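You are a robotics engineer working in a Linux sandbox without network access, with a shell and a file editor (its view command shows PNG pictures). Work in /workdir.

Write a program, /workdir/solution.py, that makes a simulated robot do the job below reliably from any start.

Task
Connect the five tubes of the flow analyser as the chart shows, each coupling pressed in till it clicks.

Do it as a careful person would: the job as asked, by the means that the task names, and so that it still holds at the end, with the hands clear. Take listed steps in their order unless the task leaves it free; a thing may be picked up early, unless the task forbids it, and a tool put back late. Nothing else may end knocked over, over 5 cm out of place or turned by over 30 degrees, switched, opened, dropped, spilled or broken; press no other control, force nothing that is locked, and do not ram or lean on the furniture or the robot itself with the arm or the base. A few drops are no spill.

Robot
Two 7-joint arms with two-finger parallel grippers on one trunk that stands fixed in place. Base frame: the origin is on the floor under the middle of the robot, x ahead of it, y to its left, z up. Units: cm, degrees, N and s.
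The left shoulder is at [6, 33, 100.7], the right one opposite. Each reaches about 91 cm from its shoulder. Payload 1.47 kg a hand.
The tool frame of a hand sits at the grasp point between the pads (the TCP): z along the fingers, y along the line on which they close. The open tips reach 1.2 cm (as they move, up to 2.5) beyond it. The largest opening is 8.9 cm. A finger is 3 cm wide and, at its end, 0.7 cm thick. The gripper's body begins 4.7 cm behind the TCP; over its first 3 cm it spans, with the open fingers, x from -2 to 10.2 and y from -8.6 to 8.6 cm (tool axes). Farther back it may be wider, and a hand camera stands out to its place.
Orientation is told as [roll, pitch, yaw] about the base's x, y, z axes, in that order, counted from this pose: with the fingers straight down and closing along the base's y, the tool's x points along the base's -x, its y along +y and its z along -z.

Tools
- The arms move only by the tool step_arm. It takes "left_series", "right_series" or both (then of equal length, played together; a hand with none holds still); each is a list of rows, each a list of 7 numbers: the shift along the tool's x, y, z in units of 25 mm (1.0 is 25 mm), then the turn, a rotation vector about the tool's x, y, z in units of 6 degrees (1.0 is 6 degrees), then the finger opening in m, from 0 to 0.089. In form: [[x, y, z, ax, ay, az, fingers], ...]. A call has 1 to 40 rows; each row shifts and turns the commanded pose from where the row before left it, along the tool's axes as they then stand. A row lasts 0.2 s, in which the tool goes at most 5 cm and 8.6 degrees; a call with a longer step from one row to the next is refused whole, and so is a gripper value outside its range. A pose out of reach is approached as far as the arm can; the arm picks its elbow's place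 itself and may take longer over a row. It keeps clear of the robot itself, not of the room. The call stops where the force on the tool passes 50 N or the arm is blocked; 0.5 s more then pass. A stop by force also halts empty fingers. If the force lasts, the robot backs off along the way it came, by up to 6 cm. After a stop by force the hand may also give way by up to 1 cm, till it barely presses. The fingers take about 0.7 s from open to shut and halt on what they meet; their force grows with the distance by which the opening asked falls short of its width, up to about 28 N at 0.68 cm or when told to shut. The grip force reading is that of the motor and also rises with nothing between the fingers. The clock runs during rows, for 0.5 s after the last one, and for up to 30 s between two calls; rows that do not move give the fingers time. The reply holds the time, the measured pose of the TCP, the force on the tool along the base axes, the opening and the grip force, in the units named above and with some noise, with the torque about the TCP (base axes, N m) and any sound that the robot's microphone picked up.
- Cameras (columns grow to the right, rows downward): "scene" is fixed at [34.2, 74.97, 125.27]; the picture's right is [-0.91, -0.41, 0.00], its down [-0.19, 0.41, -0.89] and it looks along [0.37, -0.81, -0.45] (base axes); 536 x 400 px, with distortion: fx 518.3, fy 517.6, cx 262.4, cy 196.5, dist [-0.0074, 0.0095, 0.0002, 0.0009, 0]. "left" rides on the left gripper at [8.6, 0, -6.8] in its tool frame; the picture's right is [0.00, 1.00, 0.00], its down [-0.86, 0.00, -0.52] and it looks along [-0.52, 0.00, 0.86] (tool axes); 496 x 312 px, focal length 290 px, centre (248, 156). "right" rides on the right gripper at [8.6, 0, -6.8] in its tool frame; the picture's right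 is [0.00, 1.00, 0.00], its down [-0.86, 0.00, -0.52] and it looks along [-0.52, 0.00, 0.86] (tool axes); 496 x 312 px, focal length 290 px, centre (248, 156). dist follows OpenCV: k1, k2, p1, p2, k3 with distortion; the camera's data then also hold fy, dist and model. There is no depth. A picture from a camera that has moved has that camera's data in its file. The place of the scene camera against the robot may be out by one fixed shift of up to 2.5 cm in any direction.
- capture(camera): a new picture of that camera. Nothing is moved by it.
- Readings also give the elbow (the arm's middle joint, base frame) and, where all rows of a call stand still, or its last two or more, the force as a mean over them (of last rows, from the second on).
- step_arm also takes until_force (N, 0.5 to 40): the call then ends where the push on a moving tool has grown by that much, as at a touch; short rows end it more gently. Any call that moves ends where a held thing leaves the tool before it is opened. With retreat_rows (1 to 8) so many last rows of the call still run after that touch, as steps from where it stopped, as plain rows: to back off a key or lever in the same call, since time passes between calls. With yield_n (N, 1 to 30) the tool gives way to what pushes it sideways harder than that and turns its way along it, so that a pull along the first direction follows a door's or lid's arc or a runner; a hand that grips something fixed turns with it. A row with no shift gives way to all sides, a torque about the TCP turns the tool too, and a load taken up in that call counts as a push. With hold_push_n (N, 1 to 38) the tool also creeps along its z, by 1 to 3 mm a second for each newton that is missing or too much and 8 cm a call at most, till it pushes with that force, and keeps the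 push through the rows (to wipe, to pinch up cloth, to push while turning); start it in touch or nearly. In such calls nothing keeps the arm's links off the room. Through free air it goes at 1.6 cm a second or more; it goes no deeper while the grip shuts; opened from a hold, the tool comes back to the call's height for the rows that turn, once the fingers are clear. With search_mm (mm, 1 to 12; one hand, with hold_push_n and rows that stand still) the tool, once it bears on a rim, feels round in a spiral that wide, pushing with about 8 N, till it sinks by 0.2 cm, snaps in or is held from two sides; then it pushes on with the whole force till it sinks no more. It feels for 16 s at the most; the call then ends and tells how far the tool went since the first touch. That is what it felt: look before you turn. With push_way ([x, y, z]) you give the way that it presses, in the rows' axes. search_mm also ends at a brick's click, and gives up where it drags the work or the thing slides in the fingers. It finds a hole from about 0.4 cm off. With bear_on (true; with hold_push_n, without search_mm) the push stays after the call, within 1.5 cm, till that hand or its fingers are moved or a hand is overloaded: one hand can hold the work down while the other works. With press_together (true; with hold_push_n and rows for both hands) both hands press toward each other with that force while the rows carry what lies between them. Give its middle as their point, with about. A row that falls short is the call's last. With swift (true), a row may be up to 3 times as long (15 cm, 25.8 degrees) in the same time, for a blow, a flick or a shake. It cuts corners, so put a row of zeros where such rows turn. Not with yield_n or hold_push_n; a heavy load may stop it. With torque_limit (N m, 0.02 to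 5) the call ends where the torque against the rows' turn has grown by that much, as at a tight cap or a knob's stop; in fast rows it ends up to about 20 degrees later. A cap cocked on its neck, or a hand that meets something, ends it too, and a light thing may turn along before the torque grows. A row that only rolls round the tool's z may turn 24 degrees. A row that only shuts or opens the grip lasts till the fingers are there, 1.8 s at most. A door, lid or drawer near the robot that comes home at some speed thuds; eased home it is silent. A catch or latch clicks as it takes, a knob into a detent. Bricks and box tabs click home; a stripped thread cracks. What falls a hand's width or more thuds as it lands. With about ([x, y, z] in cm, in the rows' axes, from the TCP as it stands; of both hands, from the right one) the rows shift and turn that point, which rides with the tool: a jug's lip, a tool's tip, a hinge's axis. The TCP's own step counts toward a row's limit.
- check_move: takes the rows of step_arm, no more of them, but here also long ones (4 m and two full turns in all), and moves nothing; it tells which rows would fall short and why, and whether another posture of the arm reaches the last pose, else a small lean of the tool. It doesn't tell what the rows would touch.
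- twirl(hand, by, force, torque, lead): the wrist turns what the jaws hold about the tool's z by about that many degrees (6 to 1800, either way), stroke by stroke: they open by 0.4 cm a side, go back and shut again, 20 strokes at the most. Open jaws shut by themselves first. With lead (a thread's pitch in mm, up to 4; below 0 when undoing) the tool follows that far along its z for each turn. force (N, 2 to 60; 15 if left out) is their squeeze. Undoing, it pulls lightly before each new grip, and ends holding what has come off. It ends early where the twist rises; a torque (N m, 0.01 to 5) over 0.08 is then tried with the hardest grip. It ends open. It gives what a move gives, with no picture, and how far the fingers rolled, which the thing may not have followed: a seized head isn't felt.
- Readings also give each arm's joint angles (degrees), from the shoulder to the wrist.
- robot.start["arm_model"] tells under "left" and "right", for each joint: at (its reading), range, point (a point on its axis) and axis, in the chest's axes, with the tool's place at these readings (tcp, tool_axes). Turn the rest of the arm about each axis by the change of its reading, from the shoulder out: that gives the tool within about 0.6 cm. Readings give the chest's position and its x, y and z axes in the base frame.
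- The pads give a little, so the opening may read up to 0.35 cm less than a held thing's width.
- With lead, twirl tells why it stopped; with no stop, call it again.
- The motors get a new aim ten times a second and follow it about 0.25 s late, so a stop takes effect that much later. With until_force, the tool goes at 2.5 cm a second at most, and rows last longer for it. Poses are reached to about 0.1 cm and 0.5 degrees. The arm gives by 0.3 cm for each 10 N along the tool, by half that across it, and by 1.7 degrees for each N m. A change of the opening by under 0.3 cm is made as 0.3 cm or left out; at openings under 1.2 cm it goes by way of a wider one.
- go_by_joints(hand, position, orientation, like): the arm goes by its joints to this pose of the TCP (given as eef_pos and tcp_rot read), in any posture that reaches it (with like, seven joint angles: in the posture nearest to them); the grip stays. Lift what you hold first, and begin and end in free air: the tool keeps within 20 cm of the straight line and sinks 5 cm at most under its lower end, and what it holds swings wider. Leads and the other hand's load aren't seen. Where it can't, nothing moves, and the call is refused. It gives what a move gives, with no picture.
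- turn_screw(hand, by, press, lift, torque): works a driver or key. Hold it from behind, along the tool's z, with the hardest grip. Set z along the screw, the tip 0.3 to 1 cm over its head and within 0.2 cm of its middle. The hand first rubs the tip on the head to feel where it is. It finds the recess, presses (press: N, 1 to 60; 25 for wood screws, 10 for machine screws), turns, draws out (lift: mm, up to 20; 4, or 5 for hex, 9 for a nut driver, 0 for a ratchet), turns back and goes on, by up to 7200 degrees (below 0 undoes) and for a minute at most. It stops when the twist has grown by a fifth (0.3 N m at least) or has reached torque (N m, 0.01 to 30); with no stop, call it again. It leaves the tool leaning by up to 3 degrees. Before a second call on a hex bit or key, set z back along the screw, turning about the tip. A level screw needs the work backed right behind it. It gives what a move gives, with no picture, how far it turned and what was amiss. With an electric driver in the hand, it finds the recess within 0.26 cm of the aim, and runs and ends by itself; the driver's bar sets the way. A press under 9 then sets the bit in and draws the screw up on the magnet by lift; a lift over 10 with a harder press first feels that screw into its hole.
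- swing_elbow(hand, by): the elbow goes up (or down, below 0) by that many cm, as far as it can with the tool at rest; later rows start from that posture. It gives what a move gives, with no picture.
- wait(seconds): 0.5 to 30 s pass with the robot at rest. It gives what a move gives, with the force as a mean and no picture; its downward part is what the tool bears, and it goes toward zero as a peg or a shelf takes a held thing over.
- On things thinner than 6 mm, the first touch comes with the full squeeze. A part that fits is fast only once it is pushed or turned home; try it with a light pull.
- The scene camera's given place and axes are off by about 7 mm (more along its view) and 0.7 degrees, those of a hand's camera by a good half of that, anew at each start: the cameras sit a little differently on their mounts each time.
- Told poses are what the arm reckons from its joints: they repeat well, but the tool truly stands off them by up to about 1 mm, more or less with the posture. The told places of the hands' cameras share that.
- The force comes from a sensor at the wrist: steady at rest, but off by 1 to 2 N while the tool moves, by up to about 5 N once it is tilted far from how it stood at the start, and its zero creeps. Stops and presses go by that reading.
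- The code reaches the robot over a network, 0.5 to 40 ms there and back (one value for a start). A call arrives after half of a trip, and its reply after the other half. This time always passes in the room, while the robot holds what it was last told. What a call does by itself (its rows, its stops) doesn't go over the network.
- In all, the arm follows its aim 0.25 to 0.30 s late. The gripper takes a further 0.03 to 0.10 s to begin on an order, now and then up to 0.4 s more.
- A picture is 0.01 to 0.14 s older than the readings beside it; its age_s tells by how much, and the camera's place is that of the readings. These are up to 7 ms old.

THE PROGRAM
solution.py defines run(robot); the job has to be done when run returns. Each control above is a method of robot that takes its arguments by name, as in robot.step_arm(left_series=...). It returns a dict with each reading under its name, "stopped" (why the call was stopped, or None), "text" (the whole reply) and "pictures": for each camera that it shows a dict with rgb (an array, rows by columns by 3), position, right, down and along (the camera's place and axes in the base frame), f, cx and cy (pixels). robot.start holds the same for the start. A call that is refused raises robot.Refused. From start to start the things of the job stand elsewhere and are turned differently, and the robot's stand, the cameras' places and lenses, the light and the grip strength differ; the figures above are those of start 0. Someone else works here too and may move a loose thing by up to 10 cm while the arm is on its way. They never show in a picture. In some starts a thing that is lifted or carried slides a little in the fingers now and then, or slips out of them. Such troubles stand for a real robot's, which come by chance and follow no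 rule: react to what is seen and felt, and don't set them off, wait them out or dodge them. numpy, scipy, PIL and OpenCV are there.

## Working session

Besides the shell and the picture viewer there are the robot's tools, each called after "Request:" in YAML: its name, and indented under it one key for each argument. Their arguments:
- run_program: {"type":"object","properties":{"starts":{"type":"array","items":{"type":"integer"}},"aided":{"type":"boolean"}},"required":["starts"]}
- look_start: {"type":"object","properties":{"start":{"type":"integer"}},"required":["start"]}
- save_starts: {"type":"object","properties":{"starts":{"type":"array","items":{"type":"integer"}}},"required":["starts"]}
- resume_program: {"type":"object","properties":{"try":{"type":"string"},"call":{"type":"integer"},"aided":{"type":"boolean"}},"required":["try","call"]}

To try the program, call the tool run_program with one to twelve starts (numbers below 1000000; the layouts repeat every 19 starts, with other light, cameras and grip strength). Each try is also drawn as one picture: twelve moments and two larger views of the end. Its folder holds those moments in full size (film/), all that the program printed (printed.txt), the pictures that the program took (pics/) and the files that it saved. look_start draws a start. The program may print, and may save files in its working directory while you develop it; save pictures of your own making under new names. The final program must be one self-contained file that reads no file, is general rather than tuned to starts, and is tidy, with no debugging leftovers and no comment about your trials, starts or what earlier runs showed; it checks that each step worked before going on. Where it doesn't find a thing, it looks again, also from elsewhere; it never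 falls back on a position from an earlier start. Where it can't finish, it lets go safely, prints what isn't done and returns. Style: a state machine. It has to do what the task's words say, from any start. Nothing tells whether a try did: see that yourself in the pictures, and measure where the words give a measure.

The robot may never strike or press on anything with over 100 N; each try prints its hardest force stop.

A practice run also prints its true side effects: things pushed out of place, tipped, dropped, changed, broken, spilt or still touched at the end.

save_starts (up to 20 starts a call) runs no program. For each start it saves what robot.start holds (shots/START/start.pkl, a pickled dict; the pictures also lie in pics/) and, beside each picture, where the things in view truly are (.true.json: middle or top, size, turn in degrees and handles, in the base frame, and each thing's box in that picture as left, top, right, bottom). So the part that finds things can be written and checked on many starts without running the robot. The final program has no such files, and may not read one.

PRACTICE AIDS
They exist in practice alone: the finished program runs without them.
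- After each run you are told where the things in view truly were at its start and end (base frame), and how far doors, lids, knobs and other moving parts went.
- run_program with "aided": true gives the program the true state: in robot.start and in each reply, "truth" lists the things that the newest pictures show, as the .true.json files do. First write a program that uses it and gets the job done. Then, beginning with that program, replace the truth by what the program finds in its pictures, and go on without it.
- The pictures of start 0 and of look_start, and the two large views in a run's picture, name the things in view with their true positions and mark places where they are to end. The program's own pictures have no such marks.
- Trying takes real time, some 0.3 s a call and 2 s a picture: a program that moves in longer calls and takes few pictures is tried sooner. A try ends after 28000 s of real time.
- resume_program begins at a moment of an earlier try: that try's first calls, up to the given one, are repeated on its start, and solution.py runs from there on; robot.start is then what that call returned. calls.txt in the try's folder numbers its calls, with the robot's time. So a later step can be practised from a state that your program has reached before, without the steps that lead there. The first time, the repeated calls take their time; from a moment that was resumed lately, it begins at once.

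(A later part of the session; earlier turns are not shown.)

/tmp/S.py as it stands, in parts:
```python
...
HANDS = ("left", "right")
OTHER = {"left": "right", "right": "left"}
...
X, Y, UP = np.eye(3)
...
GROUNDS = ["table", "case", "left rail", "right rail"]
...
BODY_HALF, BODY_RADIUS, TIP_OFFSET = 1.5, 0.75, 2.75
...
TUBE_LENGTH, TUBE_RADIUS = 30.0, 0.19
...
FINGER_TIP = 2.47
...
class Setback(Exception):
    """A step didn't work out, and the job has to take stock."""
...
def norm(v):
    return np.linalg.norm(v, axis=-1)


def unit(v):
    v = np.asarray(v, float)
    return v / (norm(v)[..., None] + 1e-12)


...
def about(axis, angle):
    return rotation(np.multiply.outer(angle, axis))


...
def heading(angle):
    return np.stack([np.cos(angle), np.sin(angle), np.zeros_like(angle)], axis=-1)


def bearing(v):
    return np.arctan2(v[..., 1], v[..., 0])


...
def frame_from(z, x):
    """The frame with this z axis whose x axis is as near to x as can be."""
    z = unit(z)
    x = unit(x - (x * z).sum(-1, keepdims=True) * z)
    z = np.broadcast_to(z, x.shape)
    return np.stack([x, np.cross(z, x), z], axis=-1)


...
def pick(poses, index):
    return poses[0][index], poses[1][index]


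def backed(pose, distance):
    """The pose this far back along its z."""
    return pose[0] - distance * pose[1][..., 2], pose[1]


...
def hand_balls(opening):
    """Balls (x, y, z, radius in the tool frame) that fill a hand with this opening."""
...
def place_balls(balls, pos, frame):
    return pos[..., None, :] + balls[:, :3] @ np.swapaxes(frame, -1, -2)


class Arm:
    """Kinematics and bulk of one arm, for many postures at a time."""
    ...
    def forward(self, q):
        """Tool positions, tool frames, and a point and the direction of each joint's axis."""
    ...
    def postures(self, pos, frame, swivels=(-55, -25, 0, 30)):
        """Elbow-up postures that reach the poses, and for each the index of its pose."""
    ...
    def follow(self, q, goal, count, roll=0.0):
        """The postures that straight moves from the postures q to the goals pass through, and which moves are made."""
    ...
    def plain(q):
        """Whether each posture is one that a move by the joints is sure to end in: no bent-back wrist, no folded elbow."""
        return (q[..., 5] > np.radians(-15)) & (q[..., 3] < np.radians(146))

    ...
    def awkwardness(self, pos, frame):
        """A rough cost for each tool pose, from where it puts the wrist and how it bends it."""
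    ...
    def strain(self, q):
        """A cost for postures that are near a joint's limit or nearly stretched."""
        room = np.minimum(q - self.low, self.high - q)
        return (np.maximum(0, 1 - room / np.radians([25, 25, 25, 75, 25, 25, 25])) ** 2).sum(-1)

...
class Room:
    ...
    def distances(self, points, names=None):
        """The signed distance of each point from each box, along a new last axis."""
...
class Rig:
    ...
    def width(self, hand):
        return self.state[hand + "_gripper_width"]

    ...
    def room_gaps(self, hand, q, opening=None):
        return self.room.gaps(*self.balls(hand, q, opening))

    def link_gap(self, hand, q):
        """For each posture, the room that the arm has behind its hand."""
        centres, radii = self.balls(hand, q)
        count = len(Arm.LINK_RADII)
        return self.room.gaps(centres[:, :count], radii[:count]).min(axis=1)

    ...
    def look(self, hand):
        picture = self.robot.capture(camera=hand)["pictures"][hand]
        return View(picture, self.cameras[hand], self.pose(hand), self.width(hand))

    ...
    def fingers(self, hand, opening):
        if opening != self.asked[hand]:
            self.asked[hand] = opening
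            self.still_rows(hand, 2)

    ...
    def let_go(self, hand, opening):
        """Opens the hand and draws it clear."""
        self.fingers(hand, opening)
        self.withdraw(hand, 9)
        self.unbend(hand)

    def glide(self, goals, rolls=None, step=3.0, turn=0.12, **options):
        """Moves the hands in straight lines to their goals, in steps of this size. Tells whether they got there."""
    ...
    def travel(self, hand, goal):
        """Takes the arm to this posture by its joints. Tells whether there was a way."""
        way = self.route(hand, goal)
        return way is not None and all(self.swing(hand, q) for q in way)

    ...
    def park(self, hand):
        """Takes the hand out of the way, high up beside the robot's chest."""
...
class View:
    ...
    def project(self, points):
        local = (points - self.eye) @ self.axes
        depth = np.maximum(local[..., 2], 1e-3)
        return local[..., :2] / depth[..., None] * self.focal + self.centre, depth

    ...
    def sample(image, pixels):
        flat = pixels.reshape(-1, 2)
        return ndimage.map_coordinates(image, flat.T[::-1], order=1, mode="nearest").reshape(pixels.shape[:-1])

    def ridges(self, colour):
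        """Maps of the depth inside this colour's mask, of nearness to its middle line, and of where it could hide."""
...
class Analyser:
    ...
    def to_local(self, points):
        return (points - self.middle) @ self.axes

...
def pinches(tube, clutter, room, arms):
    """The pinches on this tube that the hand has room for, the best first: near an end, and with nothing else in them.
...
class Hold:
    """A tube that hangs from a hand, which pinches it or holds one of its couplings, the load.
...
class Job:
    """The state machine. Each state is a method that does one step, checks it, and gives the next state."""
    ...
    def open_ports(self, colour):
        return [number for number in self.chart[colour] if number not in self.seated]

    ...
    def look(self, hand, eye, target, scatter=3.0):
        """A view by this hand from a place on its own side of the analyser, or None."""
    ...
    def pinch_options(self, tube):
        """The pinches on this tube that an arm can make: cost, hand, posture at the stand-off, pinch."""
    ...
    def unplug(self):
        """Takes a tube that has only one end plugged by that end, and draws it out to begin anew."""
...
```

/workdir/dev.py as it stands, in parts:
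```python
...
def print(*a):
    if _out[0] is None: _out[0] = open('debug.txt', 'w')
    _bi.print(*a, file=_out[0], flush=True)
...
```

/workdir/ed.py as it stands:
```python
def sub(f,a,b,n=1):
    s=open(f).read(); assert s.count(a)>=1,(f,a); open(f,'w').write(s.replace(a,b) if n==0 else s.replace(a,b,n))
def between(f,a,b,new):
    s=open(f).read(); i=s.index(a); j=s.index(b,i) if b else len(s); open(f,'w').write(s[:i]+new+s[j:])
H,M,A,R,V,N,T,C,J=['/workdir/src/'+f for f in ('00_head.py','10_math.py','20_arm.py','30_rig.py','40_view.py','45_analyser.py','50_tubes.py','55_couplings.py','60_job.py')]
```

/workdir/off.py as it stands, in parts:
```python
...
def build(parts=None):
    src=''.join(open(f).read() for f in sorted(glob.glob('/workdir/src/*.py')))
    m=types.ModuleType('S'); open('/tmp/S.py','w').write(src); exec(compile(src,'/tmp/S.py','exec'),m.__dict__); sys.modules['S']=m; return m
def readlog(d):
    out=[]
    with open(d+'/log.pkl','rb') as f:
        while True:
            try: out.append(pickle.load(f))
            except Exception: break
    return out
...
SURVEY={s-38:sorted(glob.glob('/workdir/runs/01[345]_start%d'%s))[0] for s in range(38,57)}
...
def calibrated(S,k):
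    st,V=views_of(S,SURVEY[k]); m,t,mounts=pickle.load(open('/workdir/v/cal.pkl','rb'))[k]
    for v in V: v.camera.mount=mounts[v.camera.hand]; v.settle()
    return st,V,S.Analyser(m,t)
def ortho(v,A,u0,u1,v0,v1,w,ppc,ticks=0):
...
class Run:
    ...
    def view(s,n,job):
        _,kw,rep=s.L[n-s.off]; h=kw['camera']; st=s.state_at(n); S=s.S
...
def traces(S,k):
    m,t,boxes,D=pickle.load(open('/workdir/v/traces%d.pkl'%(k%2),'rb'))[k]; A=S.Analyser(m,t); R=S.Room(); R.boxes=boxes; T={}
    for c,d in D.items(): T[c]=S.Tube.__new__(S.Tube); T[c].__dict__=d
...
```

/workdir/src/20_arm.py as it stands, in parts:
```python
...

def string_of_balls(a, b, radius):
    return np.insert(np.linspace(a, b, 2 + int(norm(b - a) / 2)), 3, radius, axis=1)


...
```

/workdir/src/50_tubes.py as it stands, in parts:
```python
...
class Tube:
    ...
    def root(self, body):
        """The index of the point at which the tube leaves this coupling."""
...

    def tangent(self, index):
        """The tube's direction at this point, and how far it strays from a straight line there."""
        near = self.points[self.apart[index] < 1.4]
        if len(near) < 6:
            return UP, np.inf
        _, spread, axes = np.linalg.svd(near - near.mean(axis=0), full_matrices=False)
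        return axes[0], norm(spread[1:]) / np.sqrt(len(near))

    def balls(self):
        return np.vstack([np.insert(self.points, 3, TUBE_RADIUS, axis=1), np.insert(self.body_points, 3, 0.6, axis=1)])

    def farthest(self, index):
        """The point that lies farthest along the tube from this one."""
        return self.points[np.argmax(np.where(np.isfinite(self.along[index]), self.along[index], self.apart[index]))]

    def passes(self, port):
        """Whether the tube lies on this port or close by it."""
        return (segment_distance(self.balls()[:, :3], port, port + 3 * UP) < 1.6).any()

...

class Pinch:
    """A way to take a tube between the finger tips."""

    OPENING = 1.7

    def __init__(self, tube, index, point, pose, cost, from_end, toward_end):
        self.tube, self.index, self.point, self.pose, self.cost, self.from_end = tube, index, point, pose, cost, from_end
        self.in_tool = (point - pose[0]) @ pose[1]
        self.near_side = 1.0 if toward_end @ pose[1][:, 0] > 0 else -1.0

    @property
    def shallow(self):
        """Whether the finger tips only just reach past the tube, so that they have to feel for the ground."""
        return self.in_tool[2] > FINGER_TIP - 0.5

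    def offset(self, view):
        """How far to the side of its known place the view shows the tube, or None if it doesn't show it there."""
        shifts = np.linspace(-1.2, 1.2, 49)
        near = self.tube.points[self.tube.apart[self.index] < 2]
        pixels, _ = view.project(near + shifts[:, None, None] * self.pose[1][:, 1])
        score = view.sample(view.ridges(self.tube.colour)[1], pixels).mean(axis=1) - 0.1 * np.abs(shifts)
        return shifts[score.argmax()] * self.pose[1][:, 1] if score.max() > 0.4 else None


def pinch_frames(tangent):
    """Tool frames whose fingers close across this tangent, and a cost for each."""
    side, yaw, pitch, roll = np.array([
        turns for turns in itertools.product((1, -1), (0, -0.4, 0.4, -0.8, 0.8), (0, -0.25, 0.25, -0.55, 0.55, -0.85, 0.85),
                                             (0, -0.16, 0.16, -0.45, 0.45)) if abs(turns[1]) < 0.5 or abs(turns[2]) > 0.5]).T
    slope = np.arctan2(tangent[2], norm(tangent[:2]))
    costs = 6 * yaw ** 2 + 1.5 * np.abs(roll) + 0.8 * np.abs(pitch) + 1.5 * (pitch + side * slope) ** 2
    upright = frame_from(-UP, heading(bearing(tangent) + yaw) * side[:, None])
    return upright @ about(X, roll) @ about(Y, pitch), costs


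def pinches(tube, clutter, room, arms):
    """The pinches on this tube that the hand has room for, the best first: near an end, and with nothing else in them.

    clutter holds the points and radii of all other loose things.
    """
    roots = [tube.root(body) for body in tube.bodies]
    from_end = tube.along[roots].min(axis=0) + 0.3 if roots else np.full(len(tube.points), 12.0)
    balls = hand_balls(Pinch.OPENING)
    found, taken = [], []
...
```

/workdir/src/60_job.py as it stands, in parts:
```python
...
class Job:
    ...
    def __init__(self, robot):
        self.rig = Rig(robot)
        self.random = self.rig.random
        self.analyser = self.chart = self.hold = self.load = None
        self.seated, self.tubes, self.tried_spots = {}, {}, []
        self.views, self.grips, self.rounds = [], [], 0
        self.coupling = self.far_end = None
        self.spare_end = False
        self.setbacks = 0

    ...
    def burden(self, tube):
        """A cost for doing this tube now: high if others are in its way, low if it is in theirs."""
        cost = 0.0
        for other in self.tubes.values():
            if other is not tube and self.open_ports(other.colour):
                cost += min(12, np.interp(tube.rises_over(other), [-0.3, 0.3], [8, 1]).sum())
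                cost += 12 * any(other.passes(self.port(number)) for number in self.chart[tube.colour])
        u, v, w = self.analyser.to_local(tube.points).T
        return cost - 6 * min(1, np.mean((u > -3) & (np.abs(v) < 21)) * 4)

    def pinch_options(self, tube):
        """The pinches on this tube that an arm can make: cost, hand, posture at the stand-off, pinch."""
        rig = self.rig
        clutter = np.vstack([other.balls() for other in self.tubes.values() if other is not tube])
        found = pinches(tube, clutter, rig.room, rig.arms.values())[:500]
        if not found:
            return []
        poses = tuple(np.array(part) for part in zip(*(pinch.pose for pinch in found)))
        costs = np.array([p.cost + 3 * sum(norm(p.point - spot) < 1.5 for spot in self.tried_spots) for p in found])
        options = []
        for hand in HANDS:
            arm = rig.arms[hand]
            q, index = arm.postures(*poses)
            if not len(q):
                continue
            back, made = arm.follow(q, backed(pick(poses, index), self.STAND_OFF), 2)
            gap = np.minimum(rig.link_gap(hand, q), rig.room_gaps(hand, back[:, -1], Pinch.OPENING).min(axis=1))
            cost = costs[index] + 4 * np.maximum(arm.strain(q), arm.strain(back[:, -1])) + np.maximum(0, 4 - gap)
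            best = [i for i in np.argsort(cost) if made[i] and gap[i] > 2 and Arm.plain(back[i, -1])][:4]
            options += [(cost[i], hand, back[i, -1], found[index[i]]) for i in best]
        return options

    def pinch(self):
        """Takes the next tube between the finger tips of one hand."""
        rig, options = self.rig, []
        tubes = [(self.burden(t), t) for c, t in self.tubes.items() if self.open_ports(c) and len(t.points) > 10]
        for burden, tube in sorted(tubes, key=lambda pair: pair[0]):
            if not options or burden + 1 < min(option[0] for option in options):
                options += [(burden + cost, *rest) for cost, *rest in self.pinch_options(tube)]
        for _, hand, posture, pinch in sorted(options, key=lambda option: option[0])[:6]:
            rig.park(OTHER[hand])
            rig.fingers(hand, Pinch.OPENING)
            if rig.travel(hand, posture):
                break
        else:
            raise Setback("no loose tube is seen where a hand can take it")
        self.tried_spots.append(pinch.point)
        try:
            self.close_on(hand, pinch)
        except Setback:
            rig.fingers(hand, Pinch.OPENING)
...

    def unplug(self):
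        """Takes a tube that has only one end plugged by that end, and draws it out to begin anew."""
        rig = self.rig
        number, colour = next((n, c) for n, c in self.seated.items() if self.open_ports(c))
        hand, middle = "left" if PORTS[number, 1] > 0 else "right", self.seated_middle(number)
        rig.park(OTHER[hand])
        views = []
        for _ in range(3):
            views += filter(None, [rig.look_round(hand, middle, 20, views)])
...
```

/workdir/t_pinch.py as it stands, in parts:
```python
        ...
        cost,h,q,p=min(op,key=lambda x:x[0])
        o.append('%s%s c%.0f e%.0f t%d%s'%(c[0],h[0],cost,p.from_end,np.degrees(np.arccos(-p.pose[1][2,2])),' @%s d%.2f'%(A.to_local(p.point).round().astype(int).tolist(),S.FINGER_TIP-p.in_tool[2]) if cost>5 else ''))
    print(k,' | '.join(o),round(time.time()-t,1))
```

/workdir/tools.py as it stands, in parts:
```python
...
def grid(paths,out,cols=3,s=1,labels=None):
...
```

View /workdir/v/a.png

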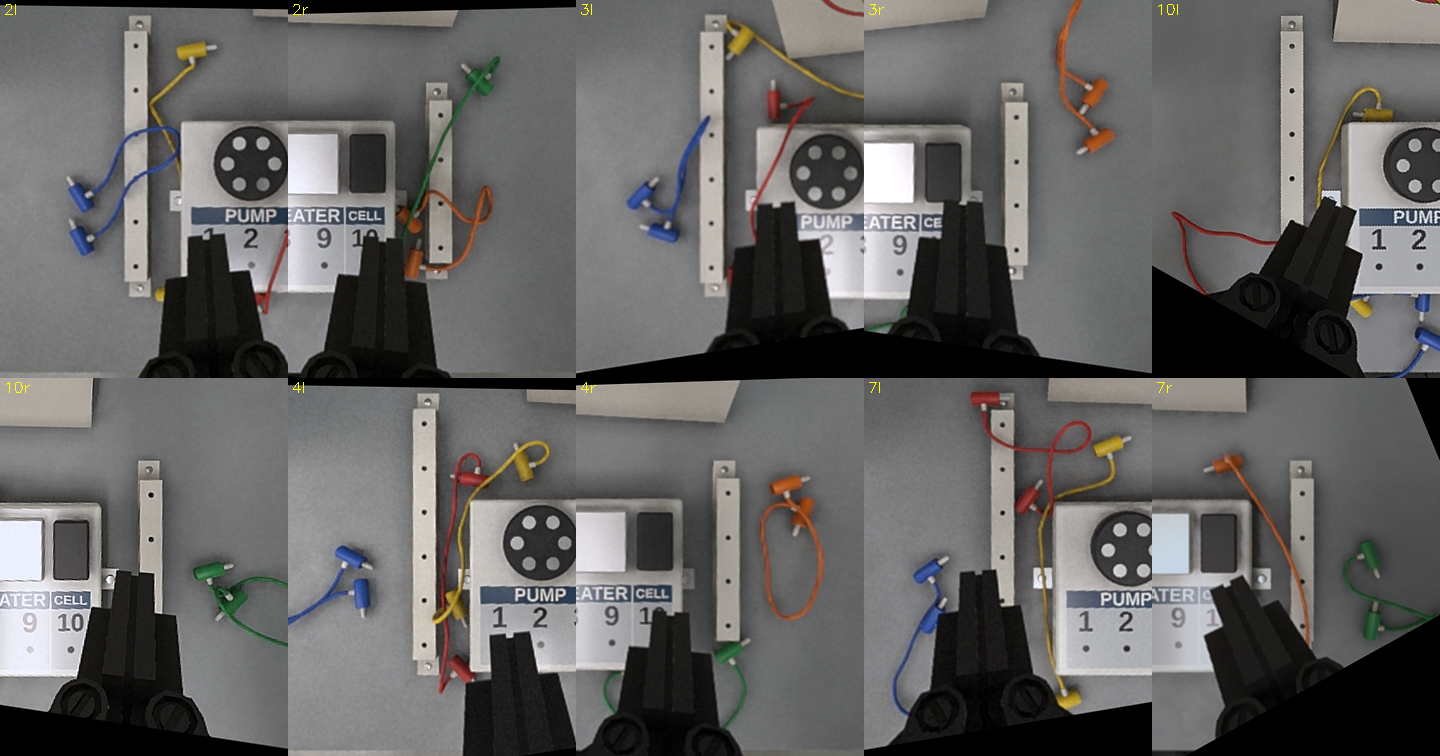

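```bash
cd /workdir; cat > t_why.py <<'E'
from off import *
S=build()
class R0: pass
for a in sys.argv[1:]:
    k,c=int(a[:-1]),[c for c in S.COLOURS if c[0]==a[-1]][0]
    A,R,T=traces(S,k); tb=T[c]; r=R0(); r.start=readlog(SURVEY[k])[0][2]; j=S.Job(r); j.rig.room.boxes.update(R.boxes); j.analyser=A
    print(a,'A',A.middle,'bodies',[A.to_local(b.mean(0)).round(1).tolist() for b in tb.bodies])
    far=np.argmax(np.where(np.isfinite(tb.along[0]),tb.along[0],0)); o=np.argsort(tb.along[far]); L=A.to_local(tb.points[o]); print(' '.join('%.0f,%.1f,%.1f'%tuple(l) for l in L[::9]))
    P=S.pinches(tb,np.zeros((0,4)),j.rig.room,j.rig.arms.values()); print('  pinches',len(P),sorted(set(tuple(A.to_local(p.point).round().astype(int).tolist()) for p in P)))
    if P:
        poses=tuple(np.array(x) for x in zip(*(p.pose for p in P))); arm=j.rig.arms['left']; q,i=arm.postures(*poses); print('  reached',len(q))
        if len(q):
            back,made=arm.follow(q,S.backed(S.pick(poses,i),13),2); print('  made',made.sum(),'gap',np.minimum(j.rig.link_gap('left',q),j.rig.room_gaps('left',back[:,-1],1.7).min(axis=1)).round(1)[:10],S.Arm.plain(back[:,-1])[:10])
E
python3 t_why.py 2y 3y 10y 7y 4y 8o 9g
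```

```text
2y A [67.33 -4.52 77.99] bodies [[-4.4, 23.1, -3.9], [22.3, 20.8, -4.2]]
-3,21.8,-4.4 -1,21.7,-4.5 4,21.6,-4.0 9,22.1,-4.3 12,23.1,-4.2 16,24.9,-3.9 18,24.0,-3.9 19,22.3,-3.9 20,21.1,-4.1
  pinches 0 []
3y A [62.33 -4.5  77.97] bodies [[23.4, 23.5, -4.0], [18.3, 0.1, -4.2]]
24,21.5,-4.7 23,20.2,-4.7 20,16.6,-4.1 19,15.0,-4.0 18,13.2,-4.5 18,11.5,-4.5 17,9.9,-4.8 17,7.7,-4.6 16,6.5,-4.7 16,4.1,-4.8 15,1.9,-4.8
  pinches 0 []
10y A [62.35  0.43 77.86] bodies [[15.2, 17.0, -2.8], [-5.8, 18.9, -4.0]]
17,16.9,-4.3 18,18.5,-3.9 17,19.8,-3.9 12,22.2,-4.3 10,22.8,-4.3 9,23.3,-4.2 8,23.4,-3.6 6,23.6,-3.6 4,23.4,-3.3 2,23.1,-3.2
  pinches 0 []
7y A [ 62.34 -14.49  78.16] bodies [[20.4, 14.9, -4.1], [-7.7, 19.5, -4.2]]
19,14.4,-4.4 17,15.0,-3.9 16,16.4,-3.6 16,18.0,-3.1 13,21.8,-3.2 11,22.5,-3.8 10,22.4,-3.9 8,22.3,-4.1 5,22.0,-4.2 3,21.9,-3.8 2,21.9,-3.8 0,21.7,-4.0 -2,21.4,-3.9 -4,20.9,-4.2 -6,20.1,-4.2
  pinches 15 [(-5, 21, -4)]
  reached 51
  made 51 gap [-3.3 -2.8  4.5  5.6 -3.3 -2.8  4.5  5.6  1.9  3.9] [ True  True  True  True  True  True  True  True  True  True]
4y A [67.39 -4.47 77.98] bodies [[3.1, 23.2, -3.9], [18.0, 15.9, -4.1]]
19,14.0,-3.9 20,13.5,-2.8 20,15.0,-1.9 18,17.3,-2.4 17,18.9,-2.9 15,21.0,-3.3 14,21.7,-3.1 13,22.2,-3.3 11,22.7,-3.4 8,22.3,-2.8 6,22.2,-2.3 4,22.7,-1.3
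  pinches 24 [(4, 23, -1)]
  reached 93
  made 91 gap [3.3 4.9 7.  8.5 8.5 8.5 8.5 2.3 3.8 5.5] [False False False False False False False  True  True  True]
8o A [62.31  0.35 77.97] bodies [[21.6, -5.3, -4.1], [18.7, -16.1, -3.9]]
21,-13.2,1.4 21,-12.5,-4.3 20,-14.1,-4.1 19,-14.4,-4.7 19,-12.6,-4.4 19,-10.8,-3.9 20,-18.8,-4.7 19,-8.9,-3.1 22,-18.9,-4.5
  pinches 5 [(21, -19, -5), (22, -19, -5)]
  reached 0
9g A [62.26 -4.47 77.85] bodies [[19.5, -12.8, -4.2], [-7.1, -17.1, -4.1]]
18,-14.9,-4.4 18,-16.8,-4.6 17,-18.1,-4.5 13,-22.2,-4.3 10,-23.4,-4.8 8,-23.9,-4.7 6,-23.9,-4.6 3,-23.0,-4.4 2,-22.5,-4.3 -4,-20.4,-4.6 -5,-19.1,-4.5
  pinches 2 [(11, -23, -5)]
  reached 0
```

```bash
cd /workdir; cp -r src old/src_ctx7a; cat > /tmp/e1.py <<'E'
from ed import *
between(T,'    def tangent(self, index):','    def balls(self):','''    def spots(self):
        """The places by which the tube may be picked up."""
        everything = self.balls()
        for body in self.bodies:
            middle = body.mean(axis=0)
            distance = norm(everything[:, :3] - middle)
            yield Spot(self.colour, middle, body, BODY_RADIUS, 0.0, everything[distance > 2.6], everything[distance.argmax(), :3])
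        roots = [self.root(body) for body in self.bodies if len(self.points)]
        from_end, taken = self.along[roots].min(axis=0, initial=np.inf) + 0.3, []
        for index in np.argsort(np.abs(from_end - 5.5)):
            near = np.flatnonzero(self.apart[index] < 1.4)
            if from_end[index] > 1.7 and len(near) > 5 and not (self.apart[index, taken] < 0.9).any():
                taken.append(index)
                along = np.where(np.isfinite(self.along[index]), self.along[index], self.apart[index])
                rest = np.delete(everything, np.flatnonzero(along < 2.6), axis=0)
                piece = self.points[near[np.argsort(from_end[near])]]
                yield Spot(self.colour, self.points[index], piece, TUBE_RADIUS, from_end[index], rest, self.points[along.argmax()])

''')
sub(T,'np.insert(self.body_points, 3, 0.6, axis=1)])','np.insert(self.body_points, 3, 0.7, axis=1)])')
between(T,'    def farthest(self, index):','    def passes(','')
between(T,'class Pinch:','def pinch_frames','''class Spot:
    """A place by which a tube may be picked up: a short piece of the tube itself, or the body of one of its couplings."""

    def __init__(self, colour, point, piece, radius, from_end, rest, far_end):
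        """piece has the points of what is to be gripped, from the side of the nearer end; rest has the tube's other balls."""
        self.colour, self.point, self.piece, self.radius, self.rest, self.far_end = colour, point, piece, radius, rest, far_end
        self.is_body = radius == BODY_RADIUS
        self.opening, self.widest = (3.6, 3.3) if self.is_body else (1.7, 0.5)
        self.from_end = min(from_end, TUBE_LENGTH - 8)
        _, spread, axes = np.linalg.svd(piece - piece.mean(axis=0), full_matrices=False)
        self.tangent = axes[0] * np.copysign(1, axes[0] @ (piece[0] - point))
        self.stray = 0.0 if self.is_body else norm(spread[1:]) / np.sqrt(len(piece))


class Pinch:
    """A pose in which the finger tips can close on a spot."""

    def __init__(self, spot, point, pose, cost):
        self.spot, self.pose, self.cost = spot, pose, cost
        self.in_tool = (point - pose[0]) @ pose[1]

    @property
    def shallow(self):
        """Whether the finger tips only just reach past the spot, so that they have to feel for the ground."""
        return self.in_tool[2] > FINGER_TIP - 0.5

    def offset(self, view):
        """How far to the side of its known place the view shows the spot, or None if it doesn't show it there."""
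        shifts = np.linspace(-1.2, 1.2, 49)
        pixels, _ = view.project(self.spot.piece + shifts[:, None, None] * self.pose[1][:, 1])
        score = view.sample(view.ridges(self.spot.colour)[1], pixels).mean(axis=1) - 0.1 * np.abs(shifts)
        return shifts[score.argmax()] * self.pose[1][:, 1] if score.max() > 0.4 else None

    def hold(self, hand):
        """The tube as it hangs from this pinch. An end that is too short for another hand to take doesn't count."""
        way, length = np.copysign(1, self.spot.tangent @ self.pose[1][:, 0]) * X, self.spot.from_end
        ends = [(way, length), (UP if self.spot.is_body else -way, TUBE_LENGTH - length)]
        return Hold(hand, self.spot.colour, self.in_tool, sorted((end for end in ends if end[1] > 3.5), key=lambda end: end[1]))


''')
between(T,'def pinches(tube',None,'''def pinches(spot, clutter, room, arms):
    """The pinches at this spot that the hand has room for, with a cost: low near an end and with nothing else in them.

    clutter holds the points and radii of all other tubes.
    """
    if spot.stray > 0.3 or abs(spot.tangent[2]) > 0.85 and not spot.is_body:
        return []
    point, balls = spot.point.copy(), hand_balls(spot.opening)
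    above_ground = room.distances(point, GROUNDS).min() - spot.radius
    flat = above_ground < 0.26 and room.distances(point - (spot.radius + 0.3) * UP, GROUNDS).min() < 0
    if flat:
        point[2] -= above_ground
    frames, cost = pinch_frames(unit(spot.tangent * [1, 1, 0]) if spot.is_body else spot.tangent)
    awkward = np.min([arm.awkwardness(point - FINGER_TIP * frames[:, :, 2], frames) for arm in arms], axis=0)
    frames, cost, awkward = frames[awkward < 12], cost[awkward < 12], awkward[awkward < 12]
    depths = np.array([0.9, 0.7, 0.55, 0.4, 0.28, 0.17])
    lowest = -np.sign(np.round(frames[:, 2, 0], 2))[:, None] * frames[:, :, 0] * (above_ground < 0.8)
    pos = point - 1.1 * lowest[:, None] + (depths[:, None] - FINGER_TIP) * frames[:, None, :, 2]
    gaps = room.gaps(place_balls(balls, pos, frames[:, None]), balls[:, 3])
    least = np.array([name == "table" or flat and name in GROUNDS for name in room.boxes]) * -0.42 + 0.3
    fits = (gaps > np.maximum(least, 0.1 if spot.is_body else -1)).all(axis=2)
    deepest = fits.argmax(axis=1)
    pos, gaps = pos[np.arange(len(pos)), deepest], gaps[np.arange(len(pos)), deepest]

    others = np.vstack([spot.rest, clutter])
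    others = others[norm(others[:, :3] - point) < 9]
    crowding = (finger_gap(np.einsum("fpi,fij->fpj", others[:, :3] - pos[:, None], frames), spot.opening) - others[:, 3])
    crowding = crowding.min(axis=1, initial=1.0)

    cost += 8 * np.maximum(0, 0.5 - crowding) + 4 * spot.stray + np.interp(depths[deepest], [0.17, 0.28, 0.9], [2, 0.7, 0])
    cost += 2 * np.maximum(0, 1 - np.delete(gaps, list(room.boxes).index("table"), axis=1).min(axis=1))
    cost += np.interp(spot.from_end, [2, 4, 5, 7, 10, 15, 30], [4, 2.5, 0, 0, 1.5, 3, 2]) + 0.2 * awkward
    return [Pinch(spot, point, (pos[k], frames[k]), cost[k]) for k in np.flatnonzero(fits.any(axis=1) & (crowding > -0.5))]
''')
sub(A,'def string_of_balls','''def finger_gap(points, opening):
    """How far points, given in the tool frame, lie outside the fingers and the space between them."""
    x, y, z = np.moveaxis(points, -1, 0)
    outer = opening / 2 + np.interp(z, [-4.5, -2, 1.3, 1.4], [4.5, 2.4, 1.3, 0.65])
    return np.max([np.abs(x) - np.interp(z, [-4.7, -4], [3.7, 1.5]), np.abs(y) - outer, z - FINGER_TIP], axis=0)


def string_of_balls''')
between(J,'    def pinch_options(self, tube):','    def unplug(self):','''    def pinch_options(self, tube):
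        """The pinches on this tube that an arm can make: cost, hand, posture at the stand-off, pinch."""
        rig = self.rig
        clutter = np.vstack([other.balls() for other in self.tubes.values() if other is not tube])
        found = [pinch for spot in tube.spots() for pinch in pinches(spot, clutter, rig.room, rig.arms.values())]
        for pinch in found:
            pinch.cost += 3 * sum(norm(pinch.spot.point - point) < 1.5 for point in self.tried_points)
        found = sorted(found, key=lambda pinch: pinch.cost)[:500]
        if not found:
            return []
        poses = tuple(np.array(part) for part in zip(*(pinch.pose for pinch in found)))
        costs, options = np.array([pinch.cost for pinch in found]), []
        for hand in HANDS:
            arm = rig.arms[hand]
            q, index = arm.postures(*poses)
            if not len(q):
                continue
            back, made = arm.follow(q, backed(pick(poses, index), self.STAND_OFF), 2)
            gap = np.minimum(rig.link_gap(hand, q), rig.room_gaps(hand, back[:, -1], self.NARROW_GAPE).min(axis=1))
            cost = costs[index] + 4 * np.maximum(arm.strain(q), arm.strain(back[:, -1])) + np.maximum(0, 4 - gap)
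            best = [i for i in np.argsort(cost) if made[i] and gap[i] > 2 and Arm.plain(back[i, -1])][:4]
            options += [(cost[i], hand, back[i, -1], found[index[i]]) for i in best]
        return options

    def pinch(self):
        """Takes the next tube between the finger tips of one hand."""
        rig, options = self.rig, []
        tubes = [(self.burden(tube), tube) for colour, tube in self.tubes.items() if self.open_ports(colour) and len(tube.balls())]
        for burden, tube in sorted(tubes, key=lambda pair: pair[0]):
            if not options or burden + 1 < min(option[0] for option in options):
                options += [(burden + cost, *rest) for cost, *rest in self.pinch_options(tube)]
        for _, hand, posture, pinch in sorted(options, key=lambda option: option[0])[:6]:
            rig.park(OTHER[hand])
            rig.fingers(hand, pinch.spot.opening)
            if rig.travel(hand, posture):
                break
        else:
            raise Setback("no loose tube is seen where a hand can take it")
        self.tried_points.append(pinch.spot.point)
        try:
            self.close_on(hand, pinch)
        except Setback:
            rig.let_go(hand, pinch.spot.opening)
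            raise
        self.hold, self.far_end = pinch.hold(hand), pinch.spot.far_end
        self.spare_end = len(self.hold.ends) > 1
        return self.lift

    def close_on(self, hand, pinch):
        rig, colour = self.rig, pinch.spot.colour
        if not rig.glide({hand: backed(pinch.pose, 6)}):
            raise Setback(f"the {hand} hand doesn't get over the {colour} tube")
        offset = pinch.offset(rig.look(hand))
        if offset is None:
            raise Setback(f"the {colour} tube is no longer where it was seen")
        pose = pinch.pose[0] + offset, pinch.pose[1]
        if not rig.glide({hand: backed(pose, 1.0)}, step=0.6, until_force=4):
            raise Setback(f"the {hand} hand met something over the {colour} tube")
        if not rig.glide({hand: backed(pose, -0.35 * pinch.shallow)}, step=0.15, until_force=2.5):
            rig.glide({hand: backed(rig.pose(hand), 0.05)})
        rig.fingers(hand, 0)
        if not 0.15 < rig.width(hand) < pinch.spot.widest:
            raise Setback(f"the {hand} hand closed on nothing, or on more than the {colour} tube")

''')
sub(J,'self.tried_spots','self.tried_points',0)
sub(J,'u, v, w = self.analyser.to_local(tube.points).T','u, v, w = self.analyser.to_local(tube.balls()[:, :3]).T')
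sub('/workdir/t_pinch.py',"p.from_end","p.spot.from_end"); sub('/workdir/t_pinch.py',"p.point","p.spot.point")
E
python3 /tmp/e1.py 2>&1 | tail -3 || true; cp /tmp/e1.py e1.py; python3 e1.py 2>&1 | tail -3; grep -c 'class Spot' src/50_tubes.py
```

```text
    s=open(f).read(); i=s.index(a); j=s.index(b,i) if b else len(s); open(f,'w').write(s[:i]+new+s[j:])
                        ~~~~~~~^^^
ValueError: substring not found
1
```

```bash
cd /workdir; rm e1.py; echo $PYTHONPATH; grep -c 'def spots' src/50_tubes.py; grep -c 'def finger_gap' src/20_arm.py; grep -c tried_points src/60_job.py; export OMP_NUM_THREADS=1; (python3 t_pinch.py 0 alone > /tmp/p0.txt 2>&1 &  python3 t_pinch.py 1 alone > /tmp/p1.txt 2>&1; wait); cat /tmp/p0.txt /tmp/p1.txt | sort -n
```

```text
1
1
3
0 rl c1 e7 t0 | or c5 e5 t25 | yl c3 e8 t31 | gr c1 e5 t0 | bl c3 e12 t9 6.2
1 rl c4 e8 t16 | or c3 e5 t9 | yl c4 e12 t25 | gr c5 e22 t14 @[3, -27, -2] d0.28 | bl c1 e6 t29 4.4
2 rl c3 e7 t14 | or c2 e6 t31 | yl c7 e0 t16 @[-4, 23, -4] d0.55 | gr c4 e8 t32 | bl c5 e11 t29 4.2
3 rl c5 e10 t14 | or c4 e6 t39 | y NONE | gr c3 e9 t0 | bl c3 e5 t16 4.2
4 rl c4 e6 t14 | or c1 e7 t31 | yl c8 e4 t29 @[4, 23, -1] d0.17 | gr c0 e5 t0 | bl c1 e5 t9 4.5
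5 rl c3 e11 t32 | or c2 e5 t9 | yl c1 e7 t25 | gr c3 e22 t0 | bl c1 e5 t0 5.6
6 rl c1 e5 t9 | or c1 e7 t14 | yl c5 e9 t49 @[10, 44, -4] d0.40 | gr c5 e2 t0 | bl c1 e7 t9 5.5
7 rl c5 e8 t48 @[21, 20, 0] d0.90 | or c3 e7 t0 | yl c7 e0 t16 @[-8, 20, -4] d0.28 | gr c2 e6 t9 | bl c1 e5 t0 4.8
8 rl c6 e6 t48 @[20, 42, -5] d0.17 | or c8 e7 t49 @[22, -19, -5] d0.28 | yl c4 e22 t31 | gr c1 e7 t9 | bl c2 e6 t29 3.4
9 rl c3 e9 t29 | or c1 e5 t0 | yl c3 e8 t29 | gr c6 e0 t14 @[-7, -17, -4] d0.55 | bl c1 e5 t0 5.7
10 rl c1 e6 t0 | ol c3 e7 t14 | yl c7 e0 t16 @[-6, 19, -4] d0.28 | gr c0 e7 t9 | bl c1 e9 t0 5.6
11 rl c4 e6 t39 | or c3 e7 t29 | yl c2 e8 t0 | gr c2 e6 t16 | bl c1 e8 t0 5.3
12 rl c7 e6 t32 @[21, 18, -3] d0.90 | or c0 e5 t0 | yl c3 e8 t25 | gr c5 e9 t14 @[7, -26, -3] d0.28 | bl c1 e5 t0 4.4
13 rl c6 e5 t29 @[16, 22, -4] d0.28 | or c3 e5 t32 | yl c1 e5 t0 | gr c2 e5 t29 | bl c0 e7 t0 5.4
14 rl c4 e11 t39 | or c1 e6 t0 | yl c2 e8 t25 | gr c1 e6 t25 | bl c3 e6 t0 5.1
15 rl c6 e9 t39 @[16, 29, -2] d0.90 | or c5 e5 t31 @[0, -15, 0] d0.17 | yl c4 e8 t29 | gr c1 e5 t9 | bl c1 e7 t0 5.2
16 rl c3 e22 t14 | or c0 e6 t0 | yl c1 e7 t0 | gr c1 e5 t14 | bl c3 e5 t9 6.1
17 rl c1 e6 t0 | ol c3 e7 t14 | yl c1 e6 t25 | gr c3 e3 t0 | bl c2 e5 t0 5.9
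18 rl c1 e7 t14 | or c1 e5 t25 | yl c3 e8 t0 | gr c1 e5 t9 | br c2 e6 t29 5.8
```

```bash
cd /workdir; cat > t_any.py <<'E'
from off import *
S=build()
class R0: pass
rnd=np.random.default_rng(0)
for a in sys.argv[1:]:
    k,c=int(a[:-1]),[c for c in S.COLOURS if c[0]==a[-1]][0]
    A,R,T=traces(S,k); tb=T[c]; r=R0(); r.start=readlog(SURVEY[k])[0][2]; j=S.Job(r); j.rig.room.boxes.update(R.boxes); j.analyser=A; room=j.rig.room
    cc,ax,half=room.boxes['chart']; print(a,'chart corners',[A.to_local(cc+ax@(half*[-1,s,-1])).round(1).tolist() for s in (1,-1)])
    for sp in tb.spots():
        n=6000; tilt=rnd.uniform(0.3,1.25,(n,1)); z=np.sin(tilt)*S.heading(rnd.uniform(-1.4,1.4,n))-np.cos(tilt)*S.UP
        f=S.frame_from(z,S.UP)@S.about(S.UP,rnd.uniform(-np.pi,np.pi,n))
        low=-np.sign(f[:,2,0])[:,None]*f[:,:,0]; d=0.3
        p=sp.point.copy(); pos=p-1.1*low+(d-S.FINGER_TIP)*f[:,:,2]; b=S.hand_balls(sp.opening)
        g=room.gaps(S.place_balls(b,pos,f),b[:,3]); names=list(room.boxes); ok=(g>[-0.12 if x=='table' else 0.2 for x in names]).all(1)
        cross=np.abs(f[:,:,1]@sp.tangent); res=''
        for h in S.HANDS:
            if not ok.any(): break
            q,i=j.rig.arms[h].postures(pos[ok],f[ok])
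            if len(q):
                i=np.flatnonzero(ok)[i]; i=i[j.rig.link_gap(h,q)>2]
                if len(i): m=i[cross[i].argmin()]; res+=' %s n%d cross%.2f tilt%.0f head%.0f ytilt%.0f awk%.0f'%(h[0],len(set(i)),cross[m],np.degrees(tilt[m,0]),np.degrees(S.bearing(f[m,:,2])),np.degrees(np.arcsin(f[m,2,1])),j.rig.arms[h].awkwardness(pos[[m]],f[[m]])[0])
        if res or sp.is_body: print('  ','B' if sp.is_body else 't',A.to_local(sp.point).round(1),'tan',sp.tangent.round(1),'room',ok.sum(),res)
E
OMP_NUM_THREADS=1 python3 t_any.py 3y 8o; python3 - <<'E'
from off import *
S=build(); st,V,A=calibrated(S,3)
ims=[ortho(V[i],A,5,32,-8,36,-4.5,14,5) for i in (3,5,8)]
grid(ims,'v/a.png',3,1)
E
```

```text
3y chart corners [[20.8, 18.5, -5.2], [25.4, -23.6, -5.2]]
   B [23.4 23.5 -4. ] tan [-0.7  0.6 -0.2] room 303  l n122 cross0.11 tilt26 head-22 ytilt11 awk12
   B [18.3  0.1 -4.2] tan [-0.2  1.  -0.1] room 172  l n2 cross0.92 tilt31 head-22 ytilt7 awk12 r n64 cross0.83 tilt23 head-7 ytilt-5 awk12
   t [20.4 17.  -4.1] tan [-0.6 -0.8  0.1] room 77  l n31 cross0.01 tilt44 head-75 ytilt34 awk12
   t [19.9 16.2 -4. ] tan [ 0.6  0.8 -0.1] room 58  l n28 cross0.09 tilt51 head-80 ytilt-36 awk12
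   t [16.5  6.5 -4.7] tan [-0.3 -1.  -0.1] room 1  l n1 cross0.96 tilt19 head-5 ytilt-2 awk12
   t [19.3 15.3 -4. ] tan [0.5 0.9 0. ] room 249  l n157 cross0.23 tilt19 head14 ytilt10 awk12
   t [22.4 19.8 -4.3] tan [ 0.6  0.8 -0.2] room 21  l n6 cross0.37 tilt23 head-3 ytilt23 awk12
   t [16.7  7.4 -4.6] tan [-0.3 -1.   0. ] room 24  l n8 cross0.95 tilt18 head-3 ytilt-2 awk12
   t [18.8 14.5 -4.1] tan [0.4 0.9 0.2] room 443  l n231 cross0.35 tilt31 head-56 ytilt31 awk12
   t [17.   8.3 -4.7] tan [-0.2 -1.   0.1] room 10  l n8 cross0.94 tilt19 head9 ytilt-1 awk12
   t [18.5 13.7 -4.3] tan [0.4 0.9 0.2] room 267  l n116 cross0.43 tilt19 head-48 ytilt19 awk12
   t [17.2  9.3 -4.7] tan [-0.2 -1.   0. ] room 4  l n4 cross0.95 tilt19 head2 ytilt2 awk12
   t [17.9 12.5 -4.5] tan [0.4 0.9 0.1] room 74  l n47 cross0.79 tilt18 head11 ytilt2 awk12
   t [17.3 10.2 -4.7] tan [-0.2 -1.  -0. ] room 23  l n17 cross0.91 tilt18 head-6 ytilt-6 awk12
   t [17.6 11.6 -4.7] tan [0.3 1.  0.1] room 9  l n9 cross0.87 tilt20 head16 ytilt-1 awk12
8o chart corners [[24.1, 20.8, -5.1], [23.9, -21.6, -5.1]]
   B [21.6 -5.3 -4.1] tan [-0.7 -0.6  0.4] room 411  r n48 cross0.01 tilt31 head28 ytilt7 awk12
   B [ 18.7 -16.1  -3.9] tan [-0.8  0.5 -0.3] room 349  r n226 cross0.00 tilt18 head49 ytilt17 awk12
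   t [ 20.8 -18.9  -4.7] tan [-0.9  0.3 -0.1] room 211  r n102 cross0.06 tilt18 head2 ytilt-5 awk12
   t [ 21.7 -12.2  -4.5] tan [-0.9 -0.4  0.2] room 659  r n118 cross0.00 tilt24 head-2 ytilt11 awk12
   t [ 19.5 -10.5  -3.7] tan [0.  0.9 0.3] room 561  r n225 cross0.54 tilt19 head35 ytilt6 awk12
   t [ 22.1 -19.   -4.5] tan [-1.  -0.2 -0.1] room 377  r n131 cross0.00 tilt27 head-7 ytilt7 awk12
   t [ 19.5 -11.4  -4. ] tan [-0.  -1.  -0.3] room 451  r n162 cross0.50 tilt18 head39 ytilt5 awk12
   t [19.5 -9.6 -3.4] tan [0.  0.9 0.3] room 699  r n244 cross0.37 tilt18 head3 ytilt15 awk12
   t [ 20.7 -12.8  -4.2] tan [-0.8 -0.6  0.1] room 739  r n206 cross0.02 tilt36 head63 ytilt-21 awk12
   t [ 19.4 -12.5  -4.4] tan [ 0.2 -1.  -0.1] room 280  r n122 cross0.62 tilt21 head42 ytilt21 awk12
   t [19.5 -8.3 -3. ] tan [0.1 1.  0.2] room 985  l n2 cross0.63 tilt40 head-41 ytilt36 awk12 r n316 cross0.16 tilt21 head24 ytilt-16 awk12
   t [ 20.  -13.9  -4.1] tan [-0.8 -0.6 -0.2] room 723  r n273 cross0.00 tilt29 head56 ytilt-9 awk12
```

View /workdir/v/a.png

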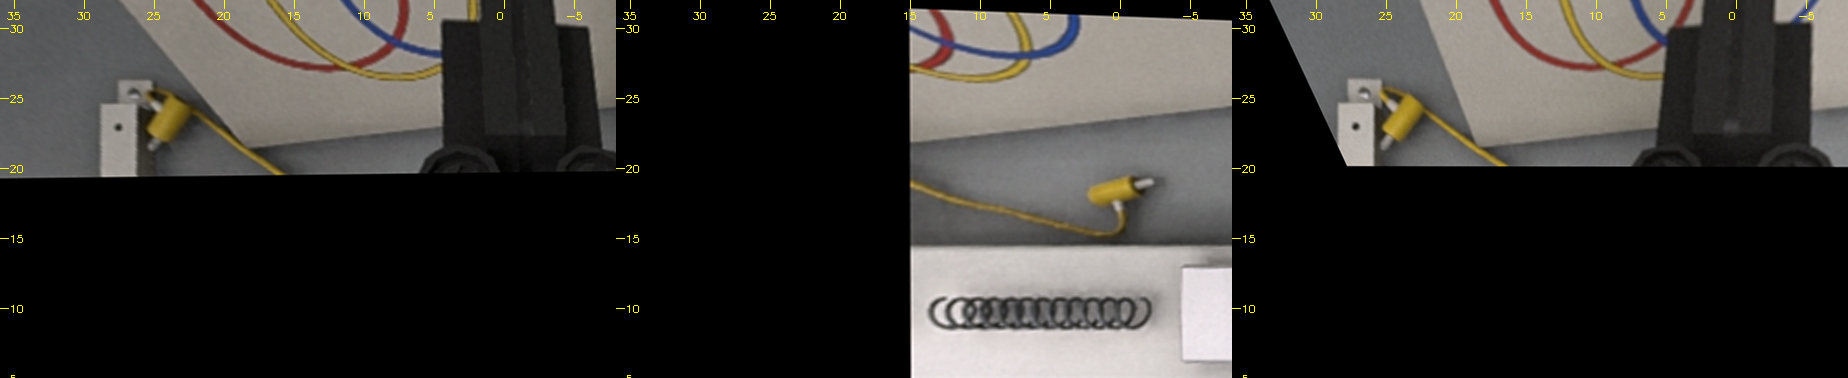

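```bash
cd /workdir; python3 - <<'E'
from off import *
S=build()
class R0: pass
for k in (3,8,2):
    r=R0(); r.start=readlog(SURVEY[k])[0][2]; j=S.Job(r); a=j.rig.arms['left']
    q=np.tile(np.radians([0,20,0,0,0,60,0.]),(9,1)); q[:,3]=np.radians([-3,10,20,30,40,50,60,80,100]); p,f,pts,ax=a.forward(q)
    print(a.shoulder,S.norm(a.tcp-a.point[5]),S.norm(p-S.norm(a.tcp-a.point[5])*f[:,:,2]-a.shoulder),a.strain(q))
print(a.point-a.shoulder)
E
```

```text
[  6.01  33.   100.7 ] 25.8208346558407 [69.49 71.13 71.79 71.93 71.53 70.6  69.15 64.75 58.47] [1.   0.68 0.48 0.31 0.18 0.09 0.03 0.   0.  ]
[  6.    33.   100.69] 25.82202552680528 [69.49 71.13 71.79 71.92 71.52 70.59 69.14 64.74 58.46] [1.   0.68 0.48 0.31 0.18 0.09 0.03 0.   0.  ]
[  5.99  32.99 100.71] 25.817488303809725 [69.49 71.13 71.79 71.92 71.53 70.6  69.15 64.75 58.47] [1.   0.68 0.48 0.31 0.18 0.09 0.03 0.   0.  ]
[[  0.     0.     0.  ]
 [  0.     0.     0.  ]
 [ -1.67  16.18  24.37]
 [  2.63  13.81  26.24]
 [ 30.25  -7.82  27.85]
 [ 30.25  -7.82  27.85]
 [ 35.77 -13.06  18.16]]
```

```bash
cd /workdir; python3 - <<'E'
from off import *
import glob
for d in sorted(glob.glob('runs/01[3-9]_start*'))[::2]:
    L=readlog(d); o=[]
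    for i,(n,kw,r) in enumerate(L):
        if isinstance(r,str) or 'left_eef_pos' not in r: continue
        for h in ('left','right'): o.append((r[h+'_joint angles'][3],n[:4],'OOR' if 'out of reach' in r.get('text','') else ''))
    print(d[5:],sorted(set(o))[:2],end='; ')
E
```

```text
013_start38 [(69.0, 'go_b', ''), (83.3, 'go_b', '')]; 013_start40 [(68.8, 'go_b', ''), (82.8, 'go_b', '')]; 013_start42 [(68.8, 'go_b', ''), (83.2, 'go_b', '')]; 014_start44 [(69.5, 'go_b', ''), (82.1, 'go_b', '')]; 014_start46 [(49.5, 'go_b', ''), (66.9, 'go_b', '')]; 014_start48 [(69.4, 'go_b', ''), (83.4, 'go_b', '')]; 014_start50 [(69.2, 'go_b', ''), (83.8, 'go_b', '')]; 014_start52 [(69.4, 'go_b', ''), (83.8, 'go_b', '')]; 014_start54 [(69.0, 'go_b', ''), (83.7, 'go_b', '')]; 015_start56 [(69.1, 'go_b', ''), (82.6, 'go_b', '')]; 016_start39 [(47.4, 'go_b', ''), (47.4, 'step', '')]; 017_start0 [(32.7, 'step', ''), (33.2, 'step', '')]; 017_start41 [(23.0, 'go_b', ''), (42.9, 'step', '')]; 018_start39 [(46.6, 'go_b', ''), (48.0, 'step', '')]; 019_start0 [(66.3, 'step', ''), (69.2, 'step', '')]; 019_start42 [(35.6, 'go_b', ''), (36.1, 'step', '')]; 
```

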